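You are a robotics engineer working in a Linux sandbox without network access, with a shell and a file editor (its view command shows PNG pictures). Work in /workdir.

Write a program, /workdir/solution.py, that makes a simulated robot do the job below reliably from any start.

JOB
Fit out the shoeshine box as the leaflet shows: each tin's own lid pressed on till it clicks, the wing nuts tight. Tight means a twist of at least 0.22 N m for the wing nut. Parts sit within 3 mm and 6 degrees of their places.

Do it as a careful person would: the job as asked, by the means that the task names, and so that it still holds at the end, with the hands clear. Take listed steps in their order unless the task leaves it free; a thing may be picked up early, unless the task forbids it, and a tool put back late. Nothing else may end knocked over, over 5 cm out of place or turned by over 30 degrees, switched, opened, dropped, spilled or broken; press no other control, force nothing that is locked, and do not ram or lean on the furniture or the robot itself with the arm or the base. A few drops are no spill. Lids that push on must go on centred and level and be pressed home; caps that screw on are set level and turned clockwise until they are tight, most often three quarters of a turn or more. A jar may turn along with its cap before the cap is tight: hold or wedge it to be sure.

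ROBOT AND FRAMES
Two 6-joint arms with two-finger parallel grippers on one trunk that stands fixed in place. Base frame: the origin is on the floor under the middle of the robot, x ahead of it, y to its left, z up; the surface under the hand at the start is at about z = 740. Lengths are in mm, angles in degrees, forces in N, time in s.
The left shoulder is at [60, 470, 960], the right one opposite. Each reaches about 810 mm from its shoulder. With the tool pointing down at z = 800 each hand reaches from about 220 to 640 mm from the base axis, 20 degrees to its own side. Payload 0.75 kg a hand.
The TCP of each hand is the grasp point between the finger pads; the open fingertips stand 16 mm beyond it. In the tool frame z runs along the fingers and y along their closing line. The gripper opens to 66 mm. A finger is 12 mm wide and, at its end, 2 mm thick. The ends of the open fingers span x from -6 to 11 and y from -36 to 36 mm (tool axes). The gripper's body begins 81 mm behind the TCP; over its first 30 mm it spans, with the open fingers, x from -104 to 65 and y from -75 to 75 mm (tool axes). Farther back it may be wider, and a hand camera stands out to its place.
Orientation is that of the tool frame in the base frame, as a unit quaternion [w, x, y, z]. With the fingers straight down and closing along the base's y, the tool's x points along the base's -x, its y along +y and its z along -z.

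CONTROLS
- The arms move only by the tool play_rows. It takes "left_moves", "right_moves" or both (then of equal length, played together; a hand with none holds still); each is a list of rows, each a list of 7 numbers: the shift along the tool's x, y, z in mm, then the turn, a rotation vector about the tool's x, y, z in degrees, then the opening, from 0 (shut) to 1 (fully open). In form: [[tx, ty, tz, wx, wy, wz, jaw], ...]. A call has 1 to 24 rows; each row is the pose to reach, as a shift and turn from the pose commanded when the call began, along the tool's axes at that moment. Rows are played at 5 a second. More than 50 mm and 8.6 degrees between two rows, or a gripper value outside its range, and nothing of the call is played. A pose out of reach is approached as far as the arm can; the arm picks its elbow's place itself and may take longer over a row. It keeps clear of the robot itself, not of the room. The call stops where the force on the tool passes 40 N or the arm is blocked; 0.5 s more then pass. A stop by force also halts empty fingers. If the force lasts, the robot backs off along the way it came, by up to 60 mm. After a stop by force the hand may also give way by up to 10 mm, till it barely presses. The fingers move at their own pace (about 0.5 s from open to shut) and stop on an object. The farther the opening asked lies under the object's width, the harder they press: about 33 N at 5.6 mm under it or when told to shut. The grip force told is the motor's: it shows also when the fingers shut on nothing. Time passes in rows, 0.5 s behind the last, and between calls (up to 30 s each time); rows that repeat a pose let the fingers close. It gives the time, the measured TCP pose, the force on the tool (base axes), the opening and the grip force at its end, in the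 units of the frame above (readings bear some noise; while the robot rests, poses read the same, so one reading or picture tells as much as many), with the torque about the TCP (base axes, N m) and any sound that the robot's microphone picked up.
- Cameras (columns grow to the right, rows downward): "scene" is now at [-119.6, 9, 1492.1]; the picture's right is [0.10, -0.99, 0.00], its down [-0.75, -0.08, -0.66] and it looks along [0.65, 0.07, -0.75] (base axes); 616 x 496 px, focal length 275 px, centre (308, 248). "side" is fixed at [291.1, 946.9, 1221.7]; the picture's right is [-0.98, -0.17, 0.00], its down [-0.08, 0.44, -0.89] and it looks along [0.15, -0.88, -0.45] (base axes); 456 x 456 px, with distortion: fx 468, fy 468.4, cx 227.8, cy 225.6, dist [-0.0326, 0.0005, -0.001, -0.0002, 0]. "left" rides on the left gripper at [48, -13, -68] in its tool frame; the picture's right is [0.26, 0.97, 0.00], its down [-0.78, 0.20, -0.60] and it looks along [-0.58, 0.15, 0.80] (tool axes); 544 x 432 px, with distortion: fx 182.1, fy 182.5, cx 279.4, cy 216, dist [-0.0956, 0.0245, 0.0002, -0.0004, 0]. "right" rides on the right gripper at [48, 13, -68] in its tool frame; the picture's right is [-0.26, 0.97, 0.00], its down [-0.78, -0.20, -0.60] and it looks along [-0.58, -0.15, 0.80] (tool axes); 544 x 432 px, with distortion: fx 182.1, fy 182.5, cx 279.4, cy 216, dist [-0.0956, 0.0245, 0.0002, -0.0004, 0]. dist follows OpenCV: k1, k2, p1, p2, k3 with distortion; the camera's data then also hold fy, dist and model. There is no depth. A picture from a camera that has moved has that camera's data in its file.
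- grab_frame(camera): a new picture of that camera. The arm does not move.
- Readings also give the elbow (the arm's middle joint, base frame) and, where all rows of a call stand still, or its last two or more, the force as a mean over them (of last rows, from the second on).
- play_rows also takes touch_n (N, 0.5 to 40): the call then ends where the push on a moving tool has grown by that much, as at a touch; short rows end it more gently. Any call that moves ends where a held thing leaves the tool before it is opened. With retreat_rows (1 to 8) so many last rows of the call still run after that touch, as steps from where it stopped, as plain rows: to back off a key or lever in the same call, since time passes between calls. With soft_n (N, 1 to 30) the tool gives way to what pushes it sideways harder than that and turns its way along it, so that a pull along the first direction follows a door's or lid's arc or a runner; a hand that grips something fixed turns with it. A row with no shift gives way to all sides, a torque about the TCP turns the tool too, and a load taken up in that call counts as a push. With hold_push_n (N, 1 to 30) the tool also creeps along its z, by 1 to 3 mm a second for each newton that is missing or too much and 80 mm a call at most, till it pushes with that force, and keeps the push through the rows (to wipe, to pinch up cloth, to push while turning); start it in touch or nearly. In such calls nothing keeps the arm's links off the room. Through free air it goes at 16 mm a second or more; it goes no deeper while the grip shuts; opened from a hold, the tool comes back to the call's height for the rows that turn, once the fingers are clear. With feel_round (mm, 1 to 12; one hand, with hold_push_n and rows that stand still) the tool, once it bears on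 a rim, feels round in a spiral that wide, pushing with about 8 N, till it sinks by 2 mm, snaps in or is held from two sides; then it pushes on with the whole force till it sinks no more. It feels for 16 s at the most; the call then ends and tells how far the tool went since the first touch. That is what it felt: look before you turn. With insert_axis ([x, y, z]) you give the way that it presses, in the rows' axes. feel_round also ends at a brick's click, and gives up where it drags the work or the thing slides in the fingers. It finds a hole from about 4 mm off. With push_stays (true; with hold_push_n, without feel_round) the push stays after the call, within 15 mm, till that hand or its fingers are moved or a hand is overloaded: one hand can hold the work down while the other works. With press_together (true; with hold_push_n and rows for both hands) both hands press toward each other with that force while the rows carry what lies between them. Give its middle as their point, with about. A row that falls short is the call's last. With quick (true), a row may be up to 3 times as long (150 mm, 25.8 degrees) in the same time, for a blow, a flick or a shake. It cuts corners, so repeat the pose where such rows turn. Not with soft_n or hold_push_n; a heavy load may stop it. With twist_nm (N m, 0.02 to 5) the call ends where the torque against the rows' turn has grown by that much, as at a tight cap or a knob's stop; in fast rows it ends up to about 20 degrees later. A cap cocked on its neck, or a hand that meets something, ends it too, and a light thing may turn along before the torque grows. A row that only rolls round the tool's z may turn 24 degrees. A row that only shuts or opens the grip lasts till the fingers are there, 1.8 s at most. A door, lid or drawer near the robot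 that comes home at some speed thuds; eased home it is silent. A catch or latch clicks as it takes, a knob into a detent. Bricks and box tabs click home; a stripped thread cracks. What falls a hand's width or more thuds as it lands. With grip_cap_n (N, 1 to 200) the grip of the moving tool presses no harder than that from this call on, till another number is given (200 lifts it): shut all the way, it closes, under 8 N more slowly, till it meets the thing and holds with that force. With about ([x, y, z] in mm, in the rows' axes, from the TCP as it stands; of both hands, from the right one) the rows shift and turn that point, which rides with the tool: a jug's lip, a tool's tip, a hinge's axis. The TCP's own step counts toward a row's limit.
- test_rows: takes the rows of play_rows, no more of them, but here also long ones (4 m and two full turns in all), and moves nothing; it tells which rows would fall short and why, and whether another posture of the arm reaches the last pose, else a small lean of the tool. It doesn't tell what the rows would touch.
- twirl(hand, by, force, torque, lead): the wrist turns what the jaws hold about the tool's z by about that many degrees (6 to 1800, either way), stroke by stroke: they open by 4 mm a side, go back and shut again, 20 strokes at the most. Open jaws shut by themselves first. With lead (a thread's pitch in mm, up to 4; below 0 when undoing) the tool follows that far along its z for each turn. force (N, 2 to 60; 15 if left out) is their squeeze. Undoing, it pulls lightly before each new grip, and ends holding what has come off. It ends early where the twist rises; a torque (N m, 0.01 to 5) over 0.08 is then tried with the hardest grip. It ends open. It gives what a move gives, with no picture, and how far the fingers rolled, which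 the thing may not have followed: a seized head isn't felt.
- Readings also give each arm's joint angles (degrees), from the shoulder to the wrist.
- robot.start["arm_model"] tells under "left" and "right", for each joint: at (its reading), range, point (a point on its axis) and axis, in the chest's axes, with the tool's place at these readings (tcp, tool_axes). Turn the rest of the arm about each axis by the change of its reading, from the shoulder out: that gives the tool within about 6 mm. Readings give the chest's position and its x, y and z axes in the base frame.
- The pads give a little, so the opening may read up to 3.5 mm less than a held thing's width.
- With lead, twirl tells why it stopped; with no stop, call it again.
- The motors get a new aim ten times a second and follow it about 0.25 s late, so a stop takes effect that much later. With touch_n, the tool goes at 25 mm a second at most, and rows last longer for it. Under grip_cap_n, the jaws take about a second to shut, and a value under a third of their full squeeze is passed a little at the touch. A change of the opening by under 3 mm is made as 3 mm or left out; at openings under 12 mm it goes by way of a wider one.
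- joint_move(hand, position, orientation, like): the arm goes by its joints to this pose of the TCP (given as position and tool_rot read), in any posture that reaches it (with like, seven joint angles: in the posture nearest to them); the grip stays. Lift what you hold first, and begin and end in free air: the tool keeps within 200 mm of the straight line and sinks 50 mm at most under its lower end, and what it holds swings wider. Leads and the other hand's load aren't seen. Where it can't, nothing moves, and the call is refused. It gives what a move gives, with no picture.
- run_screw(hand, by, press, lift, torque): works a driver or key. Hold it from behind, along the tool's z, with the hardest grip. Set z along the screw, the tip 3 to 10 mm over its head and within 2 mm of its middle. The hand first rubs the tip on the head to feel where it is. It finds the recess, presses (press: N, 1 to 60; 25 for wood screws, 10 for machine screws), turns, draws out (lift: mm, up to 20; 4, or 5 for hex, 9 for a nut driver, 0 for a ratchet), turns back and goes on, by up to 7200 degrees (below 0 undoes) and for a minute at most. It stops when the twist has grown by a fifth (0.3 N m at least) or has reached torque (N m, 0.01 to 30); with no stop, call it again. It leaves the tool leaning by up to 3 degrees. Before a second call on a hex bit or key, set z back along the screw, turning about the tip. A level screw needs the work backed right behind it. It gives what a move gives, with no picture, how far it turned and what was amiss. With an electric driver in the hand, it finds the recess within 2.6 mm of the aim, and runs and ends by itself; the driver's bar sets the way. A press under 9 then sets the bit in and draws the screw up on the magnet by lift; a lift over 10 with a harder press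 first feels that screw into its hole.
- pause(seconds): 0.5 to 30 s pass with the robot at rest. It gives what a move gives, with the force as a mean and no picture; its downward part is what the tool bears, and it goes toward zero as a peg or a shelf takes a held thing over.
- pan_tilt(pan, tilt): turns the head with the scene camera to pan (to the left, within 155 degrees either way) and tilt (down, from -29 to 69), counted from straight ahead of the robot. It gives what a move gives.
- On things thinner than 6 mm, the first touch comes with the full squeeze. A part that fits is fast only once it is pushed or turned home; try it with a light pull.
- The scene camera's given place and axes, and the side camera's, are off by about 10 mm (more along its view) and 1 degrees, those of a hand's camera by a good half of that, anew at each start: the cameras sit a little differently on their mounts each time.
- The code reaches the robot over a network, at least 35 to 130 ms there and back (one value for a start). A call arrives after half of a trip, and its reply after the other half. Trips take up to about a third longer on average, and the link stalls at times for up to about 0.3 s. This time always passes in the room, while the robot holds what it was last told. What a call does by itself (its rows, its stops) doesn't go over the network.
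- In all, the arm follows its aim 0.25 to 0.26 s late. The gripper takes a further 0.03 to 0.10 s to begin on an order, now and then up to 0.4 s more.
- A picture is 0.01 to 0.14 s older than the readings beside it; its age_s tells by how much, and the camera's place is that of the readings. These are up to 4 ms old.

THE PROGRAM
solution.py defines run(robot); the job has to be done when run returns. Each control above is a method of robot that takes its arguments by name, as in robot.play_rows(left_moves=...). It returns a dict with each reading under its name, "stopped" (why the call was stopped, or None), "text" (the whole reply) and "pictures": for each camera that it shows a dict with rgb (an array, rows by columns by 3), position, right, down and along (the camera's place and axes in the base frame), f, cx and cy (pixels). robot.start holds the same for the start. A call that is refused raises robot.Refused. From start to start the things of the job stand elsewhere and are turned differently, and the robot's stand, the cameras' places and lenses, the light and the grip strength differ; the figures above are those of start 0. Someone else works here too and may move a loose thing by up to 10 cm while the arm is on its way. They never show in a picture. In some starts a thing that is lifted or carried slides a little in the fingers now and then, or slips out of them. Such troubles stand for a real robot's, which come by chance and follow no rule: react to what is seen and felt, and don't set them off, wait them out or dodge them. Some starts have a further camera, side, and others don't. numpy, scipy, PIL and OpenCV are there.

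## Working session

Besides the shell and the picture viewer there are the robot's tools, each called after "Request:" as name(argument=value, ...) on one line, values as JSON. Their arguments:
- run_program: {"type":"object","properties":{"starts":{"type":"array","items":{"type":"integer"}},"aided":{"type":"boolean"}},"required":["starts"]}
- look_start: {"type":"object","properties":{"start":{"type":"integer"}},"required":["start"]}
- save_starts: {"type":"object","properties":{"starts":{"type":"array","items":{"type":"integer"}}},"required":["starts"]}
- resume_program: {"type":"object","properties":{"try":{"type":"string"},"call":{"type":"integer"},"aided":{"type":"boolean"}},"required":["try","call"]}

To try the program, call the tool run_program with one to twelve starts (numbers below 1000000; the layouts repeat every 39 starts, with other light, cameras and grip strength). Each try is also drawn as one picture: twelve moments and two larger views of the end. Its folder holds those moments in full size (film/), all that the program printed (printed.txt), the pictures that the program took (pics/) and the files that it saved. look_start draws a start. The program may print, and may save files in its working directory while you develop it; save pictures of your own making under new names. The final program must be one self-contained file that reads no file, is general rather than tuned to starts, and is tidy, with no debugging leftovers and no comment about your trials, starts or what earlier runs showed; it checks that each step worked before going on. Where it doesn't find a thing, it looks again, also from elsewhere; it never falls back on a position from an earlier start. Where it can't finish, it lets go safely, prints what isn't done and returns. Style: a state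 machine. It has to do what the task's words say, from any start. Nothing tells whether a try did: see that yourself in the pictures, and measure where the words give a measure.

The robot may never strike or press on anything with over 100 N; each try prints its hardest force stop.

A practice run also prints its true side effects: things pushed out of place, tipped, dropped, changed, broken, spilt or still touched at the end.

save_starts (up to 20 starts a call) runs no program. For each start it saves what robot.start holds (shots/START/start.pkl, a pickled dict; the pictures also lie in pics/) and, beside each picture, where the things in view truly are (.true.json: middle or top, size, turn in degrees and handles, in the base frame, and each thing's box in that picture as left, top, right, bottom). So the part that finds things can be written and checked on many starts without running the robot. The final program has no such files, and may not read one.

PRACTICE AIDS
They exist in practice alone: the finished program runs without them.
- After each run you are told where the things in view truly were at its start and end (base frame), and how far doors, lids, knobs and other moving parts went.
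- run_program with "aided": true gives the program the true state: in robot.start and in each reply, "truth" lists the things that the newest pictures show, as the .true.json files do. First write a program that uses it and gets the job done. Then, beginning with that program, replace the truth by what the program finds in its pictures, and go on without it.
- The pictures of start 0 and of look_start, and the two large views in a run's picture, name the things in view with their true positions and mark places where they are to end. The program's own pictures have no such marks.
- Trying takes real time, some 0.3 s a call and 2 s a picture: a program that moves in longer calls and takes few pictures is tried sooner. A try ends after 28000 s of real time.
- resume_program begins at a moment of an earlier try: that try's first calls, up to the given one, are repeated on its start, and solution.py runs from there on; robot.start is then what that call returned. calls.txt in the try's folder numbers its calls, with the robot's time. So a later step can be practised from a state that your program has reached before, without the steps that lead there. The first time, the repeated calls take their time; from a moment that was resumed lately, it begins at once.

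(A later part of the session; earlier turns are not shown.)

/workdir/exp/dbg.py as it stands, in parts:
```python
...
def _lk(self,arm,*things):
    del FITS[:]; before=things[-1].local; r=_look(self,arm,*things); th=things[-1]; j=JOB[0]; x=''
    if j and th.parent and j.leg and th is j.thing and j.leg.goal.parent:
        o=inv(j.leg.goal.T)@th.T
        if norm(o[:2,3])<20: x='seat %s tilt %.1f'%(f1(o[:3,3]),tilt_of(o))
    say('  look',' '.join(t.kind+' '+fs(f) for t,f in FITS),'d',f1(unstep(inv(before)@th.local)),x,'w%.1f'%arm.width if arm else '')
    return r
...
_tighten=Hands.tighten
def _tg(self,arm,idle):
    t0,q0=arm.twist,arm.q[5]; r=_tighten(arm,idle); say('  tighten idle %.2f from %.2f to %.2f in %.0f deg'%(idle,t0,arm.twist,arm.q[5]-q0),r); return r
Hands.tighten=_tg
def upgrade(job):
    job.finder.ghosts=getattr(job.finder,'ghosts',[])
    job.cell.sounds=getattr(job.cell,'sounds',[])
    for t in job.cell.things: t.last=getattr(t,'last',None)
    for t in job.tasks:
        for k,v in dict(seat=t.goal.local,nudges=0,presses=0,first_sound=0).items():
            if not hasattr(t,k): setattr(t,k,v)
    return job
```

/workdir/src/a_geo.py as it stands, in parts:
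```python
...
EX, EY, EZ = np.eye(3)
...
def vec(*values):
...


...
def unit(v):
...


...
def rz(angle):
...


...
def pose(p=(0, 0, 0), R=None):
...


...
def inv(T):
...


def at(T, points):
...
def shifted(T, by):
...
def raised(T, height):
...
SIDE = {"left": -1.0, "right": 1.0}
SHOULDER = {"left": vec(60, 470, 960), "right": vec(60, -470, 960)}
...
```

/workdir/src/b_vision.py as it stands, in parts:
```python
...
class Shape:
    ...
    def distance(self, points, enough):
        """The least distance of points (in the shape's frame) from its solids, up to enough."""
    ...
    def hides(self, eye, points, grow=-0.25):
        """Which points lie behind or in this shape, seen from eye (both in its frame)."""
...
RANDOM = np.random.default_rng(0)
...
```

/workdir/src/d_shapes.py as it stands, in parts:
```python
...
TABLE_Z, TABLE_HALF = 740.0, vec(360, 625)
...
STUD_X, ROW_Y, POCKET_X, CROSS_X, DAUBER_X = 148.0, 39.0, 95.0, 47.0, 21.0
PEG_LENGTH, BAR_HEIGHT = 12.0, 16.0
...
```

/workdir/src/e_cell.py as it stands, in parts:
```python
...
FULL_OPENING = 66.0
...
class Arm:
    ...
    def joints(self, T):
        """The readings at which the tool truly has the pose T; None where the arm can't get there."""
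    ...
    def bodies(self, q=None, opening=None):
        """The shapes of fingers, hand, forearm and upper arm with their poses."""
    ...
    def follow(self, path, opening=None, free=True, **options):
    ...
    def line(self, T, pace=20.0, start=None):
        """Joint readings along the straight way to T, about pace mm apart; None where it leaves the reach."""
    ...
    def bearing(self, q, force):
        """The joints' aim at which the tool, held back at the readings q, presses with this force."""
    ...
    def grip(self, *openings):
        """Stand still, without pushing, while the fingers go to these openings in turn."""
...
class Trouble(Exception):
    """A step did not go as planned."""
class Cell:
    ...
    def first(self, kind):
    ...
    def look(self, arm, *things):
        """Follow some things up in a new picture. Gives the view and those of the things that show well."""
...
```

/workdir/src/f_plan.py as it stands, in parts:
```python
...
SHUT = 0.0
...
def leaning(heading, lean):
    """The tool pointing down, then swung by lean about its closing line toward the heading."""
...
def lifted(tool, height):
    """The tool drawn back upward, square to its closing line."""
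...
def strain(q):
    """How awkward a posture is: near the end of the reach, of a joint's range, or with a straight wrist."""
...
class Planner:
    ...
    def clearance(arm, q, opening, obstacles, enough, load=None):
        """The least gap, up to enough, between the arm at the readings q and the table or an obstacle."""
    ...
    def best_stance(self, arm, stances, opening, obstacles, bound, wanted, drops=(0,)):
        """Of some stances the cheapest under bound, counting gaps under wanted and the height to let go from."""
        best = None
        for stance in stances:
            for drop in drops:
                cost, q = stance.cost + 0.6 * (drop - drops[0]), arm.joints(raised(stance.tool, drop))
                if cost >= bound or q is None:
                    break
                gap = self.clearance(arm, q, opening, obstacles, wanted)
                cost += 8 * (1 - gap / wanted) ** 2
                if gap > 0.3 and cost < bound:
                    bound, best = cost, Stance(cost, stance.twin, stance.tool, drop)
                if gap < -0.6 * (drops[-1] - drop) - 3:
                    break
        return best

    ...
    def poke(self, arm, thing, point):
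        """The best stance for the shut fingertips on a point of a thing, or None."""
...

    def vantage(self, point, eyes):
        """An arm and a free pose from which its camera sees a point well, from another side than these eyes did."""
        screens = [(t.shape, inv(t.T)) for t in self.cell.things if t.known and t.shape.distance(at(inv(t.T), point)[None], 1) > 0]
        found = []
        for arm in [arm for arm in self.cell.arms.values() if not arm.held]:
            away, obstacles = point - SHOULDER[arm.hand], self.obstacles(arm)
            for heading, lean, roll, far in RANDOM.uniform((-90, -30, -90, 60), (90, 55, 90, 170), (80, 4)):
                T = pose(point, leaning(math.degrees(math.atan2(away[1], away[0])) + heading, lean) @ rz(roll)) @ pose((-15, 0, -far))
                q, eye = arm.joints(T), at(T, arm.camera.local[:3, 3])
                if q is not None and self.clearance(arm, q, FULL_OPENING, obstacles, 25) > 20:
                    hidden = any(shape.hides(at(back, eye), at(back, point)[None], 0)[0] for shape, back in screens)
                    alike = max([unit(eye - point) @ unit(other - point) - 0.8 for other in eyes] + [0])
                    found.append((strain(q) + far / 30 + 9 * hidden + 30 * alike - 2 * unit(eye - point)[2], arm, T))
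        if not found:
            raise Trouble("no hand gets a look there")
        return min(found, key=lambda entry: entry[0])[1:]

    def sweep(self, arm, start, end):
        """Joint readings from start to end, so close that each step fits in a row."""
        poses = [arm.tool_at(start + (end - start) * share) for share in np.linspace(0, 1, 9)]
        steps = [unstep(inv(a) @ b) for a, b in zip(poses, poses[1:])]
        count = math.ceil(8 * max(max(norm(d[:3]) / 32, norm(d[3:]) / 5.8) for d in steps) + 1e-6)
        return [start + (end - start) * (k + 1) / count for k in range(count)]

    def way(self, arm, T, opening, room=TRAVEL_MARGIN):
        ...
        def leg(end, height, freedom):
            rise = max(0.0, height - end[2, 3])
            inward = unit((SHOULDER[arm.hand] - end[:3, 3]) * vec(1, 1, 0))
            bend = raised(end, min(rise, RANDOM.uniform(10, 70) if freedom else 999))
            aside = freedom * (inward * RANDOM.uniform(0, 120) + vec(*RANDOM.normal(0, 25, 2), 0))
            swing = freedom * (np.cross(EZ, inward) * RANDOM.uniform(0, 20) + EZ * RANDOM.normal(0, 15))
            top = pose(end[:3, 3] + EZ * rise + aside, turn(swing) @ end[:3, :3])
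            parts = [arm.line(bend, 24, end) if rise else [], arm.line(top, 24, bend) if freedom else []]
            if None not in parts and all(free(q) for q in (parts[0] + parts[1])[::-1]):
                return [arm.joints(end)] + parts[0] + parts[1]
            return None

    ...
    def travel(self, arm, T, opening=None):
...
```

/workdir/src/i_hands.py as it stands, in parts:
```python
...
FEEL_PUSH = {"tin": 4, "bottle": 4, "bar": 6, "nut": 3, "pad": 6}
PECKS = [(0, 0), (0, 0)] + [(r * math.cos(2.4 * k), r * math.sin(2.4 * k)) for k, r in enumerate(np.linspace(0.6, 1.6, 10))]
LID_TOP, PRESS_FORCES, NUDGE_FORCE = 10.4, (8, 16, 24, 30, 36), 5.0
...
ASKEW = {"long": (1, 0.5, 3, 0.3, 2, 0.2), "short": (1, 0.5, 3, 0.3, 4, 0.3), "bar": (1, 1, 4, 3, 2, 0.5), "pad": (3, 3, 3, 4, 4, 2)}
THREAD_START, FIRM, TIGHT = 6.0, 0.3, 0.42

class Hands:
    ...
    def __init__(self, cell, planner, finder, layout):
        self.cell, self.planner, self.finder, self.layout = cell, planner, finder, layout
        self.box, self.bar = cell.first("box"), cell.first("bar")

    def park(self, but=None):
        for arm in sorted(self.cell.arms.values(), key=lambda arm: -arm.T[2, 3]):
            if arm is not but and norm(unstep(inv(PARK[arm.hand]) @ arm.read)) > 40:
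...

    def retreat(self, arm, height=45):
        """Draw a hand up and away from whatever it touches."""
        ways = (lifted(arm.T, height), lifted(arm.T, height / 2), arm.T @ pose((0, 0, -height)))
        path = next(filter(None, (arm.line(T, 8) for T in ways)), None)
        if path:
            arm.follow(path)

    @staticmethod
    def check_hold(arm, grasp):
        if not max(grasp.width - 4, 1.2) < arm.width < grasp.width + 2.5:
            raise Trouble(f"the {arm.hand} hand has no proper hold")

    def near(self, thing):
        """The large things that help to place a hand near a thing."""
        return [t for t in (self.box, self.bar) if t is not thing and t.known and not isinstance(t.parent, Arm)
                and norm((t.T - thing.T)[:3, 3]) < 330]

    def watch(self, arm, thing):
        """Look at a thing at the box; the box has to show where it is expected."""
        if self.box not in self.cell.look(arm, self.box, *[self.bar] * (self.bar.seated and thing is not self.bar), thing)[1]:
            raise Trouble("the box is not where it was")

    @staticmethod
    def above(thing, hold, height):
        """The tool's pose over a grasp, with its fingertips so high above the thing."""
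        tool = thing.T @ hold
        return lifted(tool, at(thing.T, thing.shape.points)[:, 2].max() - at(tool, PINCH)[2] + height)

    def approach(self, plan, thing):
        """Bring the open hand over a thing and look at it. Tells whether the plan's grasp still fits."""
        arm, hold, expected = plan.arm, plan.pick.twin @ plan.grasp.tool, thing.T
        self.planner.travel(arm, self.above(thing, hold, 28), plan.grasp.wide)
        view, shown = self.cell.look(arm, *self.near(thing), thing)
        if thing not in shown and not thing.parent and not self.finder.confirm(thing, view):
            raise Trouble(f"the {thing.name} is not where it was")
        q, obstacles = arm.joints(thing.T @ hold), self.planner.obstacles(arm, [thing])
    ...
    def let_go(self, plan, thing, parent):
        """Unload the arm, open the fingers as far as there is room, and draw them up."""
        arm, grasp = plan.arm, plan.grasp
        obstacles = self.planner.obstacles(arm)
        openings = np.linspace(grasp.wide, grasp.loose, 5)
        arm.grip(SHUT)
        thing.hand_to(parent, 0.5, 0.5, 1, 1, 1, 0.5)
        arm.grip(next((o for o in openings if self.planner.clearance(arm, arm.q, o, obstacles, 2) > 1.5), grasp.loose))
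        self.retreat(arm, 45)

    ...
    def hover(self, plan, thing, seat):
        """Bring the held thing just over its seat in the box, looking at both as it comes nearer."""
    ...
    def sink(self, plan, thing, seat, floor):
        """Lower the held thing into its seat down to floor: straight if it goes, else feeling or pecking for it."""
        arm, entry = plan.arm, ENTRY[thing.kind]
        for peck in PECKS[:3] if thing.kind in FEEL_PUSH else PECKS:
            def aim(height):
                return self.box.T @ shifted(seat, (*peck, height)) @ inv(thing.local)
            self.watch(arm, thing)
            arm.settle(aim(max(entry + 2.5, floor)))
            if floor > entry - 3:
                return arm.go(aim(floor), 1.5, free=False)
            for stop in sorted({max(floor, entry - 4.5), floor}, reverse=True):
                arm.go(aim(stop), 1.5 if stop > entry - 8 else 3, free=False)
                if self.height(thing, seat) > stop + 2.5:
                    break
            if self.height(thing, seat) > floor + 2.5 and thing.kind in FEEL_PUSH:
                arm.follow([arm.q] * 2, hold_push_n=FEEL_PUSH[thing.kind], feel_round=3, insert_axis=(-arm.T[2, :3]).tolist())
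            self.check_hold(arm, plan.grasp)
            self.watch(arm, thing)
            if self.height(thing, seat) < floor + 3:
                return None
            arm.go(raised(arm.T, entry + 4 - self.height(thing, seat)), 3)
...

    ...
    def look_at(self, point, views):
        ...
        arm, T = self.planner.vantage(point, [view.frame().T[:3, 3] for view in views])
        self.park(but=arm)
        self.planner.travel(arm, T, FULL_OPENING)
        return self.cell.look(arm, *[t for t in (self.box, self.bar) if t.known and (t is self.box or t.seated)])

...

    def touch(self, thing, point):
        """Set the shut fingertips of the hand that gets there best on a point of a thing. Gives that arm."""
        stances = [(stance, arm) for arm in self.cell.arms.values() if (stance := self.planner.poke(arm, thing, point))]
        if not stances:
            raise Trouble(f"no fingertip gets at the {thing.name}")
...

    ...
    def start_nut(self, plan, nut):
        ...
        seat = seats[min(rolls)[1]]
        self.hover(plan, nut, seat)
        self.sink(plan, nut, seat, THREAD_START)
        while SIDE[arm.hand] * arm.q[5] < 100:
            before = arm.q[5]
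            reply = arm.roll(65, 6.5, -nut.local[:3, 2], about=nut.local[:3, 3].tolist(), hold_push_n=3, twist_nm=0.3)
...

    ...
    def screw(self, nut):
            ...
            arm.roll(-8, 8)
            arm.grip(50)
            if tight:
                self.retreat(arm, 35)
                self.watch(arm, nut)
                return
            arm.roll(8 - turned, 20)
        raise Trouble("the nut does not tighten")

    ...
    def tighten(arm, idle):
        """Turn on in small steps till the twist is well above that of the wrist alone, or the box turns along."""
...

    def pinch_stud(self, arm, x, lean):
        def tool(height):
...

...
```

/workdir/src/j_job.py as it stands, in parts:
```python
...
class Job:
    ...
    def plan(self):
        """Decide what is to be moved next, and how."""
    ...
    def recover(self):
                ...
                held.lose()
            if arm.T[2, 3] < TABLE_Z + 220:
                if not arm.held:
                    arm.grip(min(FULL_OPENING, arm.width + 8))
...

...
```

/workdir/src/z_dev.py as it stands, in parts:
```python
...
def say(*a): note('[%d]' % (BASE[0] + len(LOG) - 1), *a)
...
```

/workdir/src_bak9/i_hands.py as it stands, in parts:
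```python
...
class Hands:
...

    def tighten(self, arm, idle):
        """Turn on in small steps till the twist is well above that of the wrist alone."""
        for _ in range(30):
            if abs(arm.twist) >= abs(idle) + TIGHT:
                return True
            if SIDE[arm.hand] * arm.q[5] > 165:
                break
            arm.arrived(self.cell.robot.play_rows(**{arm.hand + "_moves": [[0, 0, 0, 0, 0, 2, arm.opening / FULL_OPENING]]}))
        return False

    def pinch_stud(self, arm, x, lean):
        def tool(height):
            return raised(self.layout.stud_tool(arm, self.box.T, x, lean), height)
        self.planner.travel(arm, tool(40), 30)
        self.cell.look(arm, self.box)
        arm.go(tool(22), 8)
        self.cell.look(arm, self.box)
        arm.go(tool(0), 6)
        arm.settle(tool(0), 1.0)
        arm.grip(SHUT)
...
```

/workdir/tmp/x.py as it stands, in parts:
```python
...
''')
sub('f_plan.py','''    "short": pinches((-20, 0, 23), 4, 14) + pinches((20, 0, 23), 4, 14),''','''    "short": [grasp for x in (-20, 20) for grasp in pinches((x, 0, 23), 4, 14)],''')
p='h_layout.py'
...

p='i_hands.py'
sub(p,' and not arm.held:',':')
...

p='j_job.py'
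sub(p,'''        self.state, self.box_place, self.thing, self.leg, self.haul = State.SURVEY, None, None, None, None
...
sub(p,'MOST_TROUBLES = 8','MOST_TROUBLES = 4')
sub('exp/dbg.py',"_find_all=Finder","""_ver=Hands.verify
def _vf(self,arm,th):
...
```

```bash
cd /workdir && cat > tmp/e1.py <<'E'
from tmp.ed import *
sub('f_plan.py','''                gap = self.clearance(arm, q, opening, obstacles, wanted)
                cost += 8 * (1 - gap / wanted) ** 2
''','''                gap = self.clearance(arm, q, opening, obstacles, wanted)
                for height in (25, 50):
                    above = arm.joints(lifted(stance.tool, drop + height))
                    if gap > 0.3 and above is not None:
                        gap = self.clearance(arm, above, opening, obstacles, gap)
                cost += 8 * (1 - gap / wanted) ** 2
''')
sub('f_plan.py','''            bend = raised(end, min(rise, RANDOM.uniform(10, 70) if freedom else 999))
''','''            off = unit(EZ + freedom * vec(*RANDOM.normal(0, 0.8, 2), 0)) * RANDOM.uniform(10, 70)
            bend = shifted(end, off if freedom else EZ * rise)
''')
sub('f_plan.py','parts = [arm.line(bend, 24, end) if rise else [],','parts = [arm.line(bend, 24, end) if rise or freedom else [],')
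sub('f_plan.py','top = pose(end[:3, 3] + EZ * rise + aside,','top = pose(bend[:3, 3] + EZ * max(0.0, height - bend[2, 3]) + aside,')
cut('f_plan.py','    def vantage(self','    def sweep(self','''    def vantage(self, point, eyes):
        """An empty hand and a free pose from which it sees a point well, from another side than these eyes did."""
        working = [(shape, T) for arm in self.cell.arms.values() if arm.held for shape, T in arm.bodies()]
        screens = [(shape, inv(T)) for shape, T in working + [(t.shape, t.T) for t in self.cell.things if t.known]
                   if shape.distance(at(inv(T), point)[None], 1) > 0.5]
        found = []
        for arm in [arm for arm in self.cell.arms.values() if not arm.held]:
            away = point - SHOULDER[arm.hand]
            obstacles = self.obstacles(arm) + [(shape, raised(T, by), 0.0) for shape, T in working for by in (-50, 50)]
            for heading, lean, roll, far in RANDOM.uniform((-90, -30, -90, 60), (90, 70, 90, 220), (250, 4)):
                T = pose(point, leaning(math.degrees(math.atan2(away[1], away[0])) + heading, lean) @ rz(roll)) @ pose((-15, 0, -far))
                q, eye = arm.joints(T), at(T, arm.camera.local[:3, 3])
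                if q is not None:
                    hidden = any(shape.hides(at(back, eye), at(back, point)[None], 2)[0] for shape, back in screens)
                    alike = max([unit(eye - point) @ unit(other - point) - 0.7 for other in eyes] + [0])
                    found.append((strain(q) + far / 30 + 5 * hidden + 25 * alike - 2 * unit(eye - point)[2], arm, T, q, obstacles))
        for _, arm, T, q, obstacles in sorted(found, key=lambda entry: entry[0]):
            if self.clearance(arm, q, FULL_OPENING, obstacles, 21) > 20:
                return arm, T
        raise Trouble("no hand gets a look there")

''')
# ---- second eye
sub('i_hands.py','''        self.box, self.bar = cell.first("box"), cell.first("bar")

    def park(self, but=None):
''','''        self.box, self.bar, self.helper = cell.first("box"), cell.first("bar"), None

    def park(self, but=None):
        self.helper = None
''')
cut('i_hands.py','    def watch(self','    @staticmethod\n    def above','''    def watch(self, arm, thing):
        """Look at a thing at the box, with the other hand too if it helps; the box has to show where it is expected."""
        things = [self.box] + [self.bar] * (self.bar.seated and thing is not self.bar) + [thing]
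        if not any([self.box in self.cell.look(eye, *things)[1] for eye in (arm, self.helper) if eye]):
            if self.helper or not arm.held:
                raise Trouble("the box is not where it was")
            self.call_helper(arm, thing)
            self.watch(arm, thing)

    def call_helper(self, arm, thing):
        """Bring the idle hand to where it sees the held thing's foot and its seat from another side."""
        if not self.helper:
            foot = at(thing.T, (STUD_X * (thing is self.bar) * SIDE[arm.hand] * np.sign(thing.T[1, 0]), 0, 0))
            helper, T = self.planner.vantage(foot, [at(arm.T, arm.camera.local[:3, 3])])
            self.planner.travel(helper, T, FULL_OPENING)
            self.helper = helper

''')
sub('i_hands.py','''        for peck in PECKS[:3] if thing.kind in FEEL_PUSH else PECKS:
            def aim(height):
                return self.box.T @ shifted(seat, (*peck, height)) @ inv(thing.local)
''','''        for count, peck in enumerate(PECKS[:4] if thing.kind in FEEL_PUSH else PECKS):
            def aim(height):
                return self.box.T @ shifted(seat, (*peck, height)) @ inv(thing.local)
            if count or thing.kind == "dauber":
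                with contextlib.suppress(Trouble):
                    self.call_helper(arm, thing)
''')
sub('i_hands.py','''        arm, grasp = plan.arm, plan.grasp
        obstacles = self.planner.obstacles(arm)
''','''        arm, grasp = plan.arm, plan.grasp
        self.park(but=arm)
        obstacles = self.planner.obstacles(arm)
''')
sub('i_hands.py','''        self.hover(plan, nut, seat)
        self.sink(plan, nut, seat, THREAD_START)
''','''        self.hover(plan, nut, seat)
        self.sink(plan, nut, seat, THREAD_START)
        self.park(but=arm)
''')
sub('i_hands.py','PECKS = [(0, 0), (0, 0)] +','PECKS = [(0, 0)] * 3 +')
# ---- tighten
cut('i_hands.py','    @staticmethod\n    def tighten','    def pinch_stud','''    def tighten(self, arm, idle):
        """Turn on in small steps till the twist is well above that of the wrist alone."""
        twists = [abs(arm.twist) - abs(idle)]
        while len(twists) < 50 and SIDE[arm.hand] * arm.q[5] < 165:
            if np.mean(twists[-2:]) >= TIGHT:
                return True
            if not self.helper and sum(twist > 0.12 for twist in twists) > 15:
                self.steady(arm)
            arm.roll(1.0 if twists[-1] > 0.12 else 2.5, 5)
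            twists.append(abs(arm.twist) - abs(idle))
        return False

    def steady(self, arm):
        """Keep the box from turning along with a nut: the other hand bears on the far end of the bar."""
        helper = self.touch(self.bar, (105 * SIDE[arm.hand] * np.sign(self.bar.T[1, 0]), 0, BAR_HEIGHT), arm)
        helper.follow([helper.bearing(helper.q, -EZ * STEADY_FORCE)] * 2, free=False)
        self.helper = helper

''')
sub('i_hands.py','THREAD_START, FIRM, TIGHT = 6.0, 0.3, 0.42','THREAD_START, TIGHT, STEADY_FORCE = 6.0, 0.4, 12.0')
sub('i_hands.py','''            arm.grip(50)
            if tight:
''','''            arm.grip(50)
            if self.helper:
                self.retreat(self.helper)
                self.park(but=arm)
            if tight:
''')
sub('i_hands.py','''    def touch(self, thing, point):
        """Set the shut fingertips of the hand that gets there best on a point of a thing. Gives that arm."""
        stances = [(stance, arm) for arm in self.cell.arms.values() if (stance := self.planner.poke(arm, thing, point))]
''','''    def touch(self, thing, point, busy=None):
        """Set the shut fingertips of the free hand that gets there best on a point of a thing. Gives that arm."""
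        stances = [(stance, arm) for arm in self.cell.arms.values()
                   if arm is not busy and (stance := self.planner.poke(arm, thing, point))]
''')
sub('i_hands.py','''        self.park(but=arm)
        self.planner.travel(arm, raised(ground.T @ tool, 40), SHUT)''','''        if not busy:
            self.park(but=arm)
        self.planner.travel(arm, raised(ground.T @ tool, 40), SHUT)''')
sub('j_job.py','''            if arm.T[2, 3] < TABLE_Z + 220:
''','''            if self.planner.clearance(arm, arm.q, arm.width, self.planner.obstacles(arm), 15, arm.held) < 15:
''')
sub('exp/dbg.py','r=_tighten(arm,idle)','r=_tighten(self,arm,idle)')
sub('exp/dbg.py',"""    for t in job.cell.things: t.last""","""    job.hands.helper=getattr(job.hands,'helper',None)
    for t in job.cell.things: t.last""")
sub('exp/dbg.py',"say('  look',","say('  look',arm.hand[0] if arm else 'h',")
E
./py tmp/e1.py; grep -n "^SIDE" src/a_geo.py; ls runs/036_start131/ck_0[45]* runs/036_start131/ck_076* runs/036_start130/ck_06* | tr '\n' ' '; grep "==" runs/036_start131/trace.txt | sed -n '/^== \[4[6-9]/p' | cut -c1-100 | tail -4; grep "==" runs/036_start130/trace.txt | sed -n '/^== \[6[0-9][0-9]/p' | cut -c1-100 | tail -5
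```

```text
116:SIDE = {"left": -1.0, "right": 1.0}
runs/036_start130/ck_0604.pkl runs/036_start130/ck_0626.pkl runs/036_start130/ck_0634.pkl runs/036_start130/ck_0657.pkl runs/036_start131/ck_0401.pkl runs/036_start131/ck_0411.pkl runs/036_start131/ck_0415.pkl runs/036_start131/ck_0424.pkl runs/036_start131/ck_0440.pkl runs/036_start131/ck_0449.pkl runs/036_start131/ck_0453.pkl runs/036_start131/ck_0465.pkl runs/036_start131/ck_0482.pkl runs/036_start131/ck_0485.pkl runs/036_start131/ck_0495.pkl runs/036_start131/ck_0765.pkl runs/036_start131/ck_0767.pkl == [485-485] t781 cpu0 PLAN -> APPROACH dauber at (757.8 -241.0 740.0) -> box right cost 6.7 lean 60
== [485-487] t787 cpu0 APPROACH -> PICK 
== [487-495] t795 cpu0 PICK -> INSERT 
== [495-603] t888 cpu4 INSERT -> RECOVER 
== [626-628] t967 cpu0 APPROACH -> PICK 
== [628-634] t973 cpu0 PICK -> INSERT 
== [634-657] t1008 cpu1 INSERT -> VERIFY 
== [657-657] t1008 cpu0 VERIFY -> SCREW (0.1 5.8 0.0) 
== [657-768] t1176 cpu2 SCREW -> LOOK_OVER (402.6 168.6 878.2) 
```

```bash
cd /workdir && ls && wc -l src/*.py
```

```text
__pycache__
build.sh
dev.py
exp
pics
py
runs
shots
solution.py
src
src_bak10
src_bak7
src_bak8
src_bak9
start0
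tmp
tr.sh
   165 src/a_geo.py
   313 src/b_vision.py
    93 src/c_filter.py
   255 src/d_shapes.py
   208 src/d_skins.py
   371 src/e_cell.py
   231 src/f_plan.py
   179 src/g_find.py
   257 src/h_layout.py
   407 src/i_hands.py
   323 src/j_job.py
    78 src/z_dev.py
  2880 total
```

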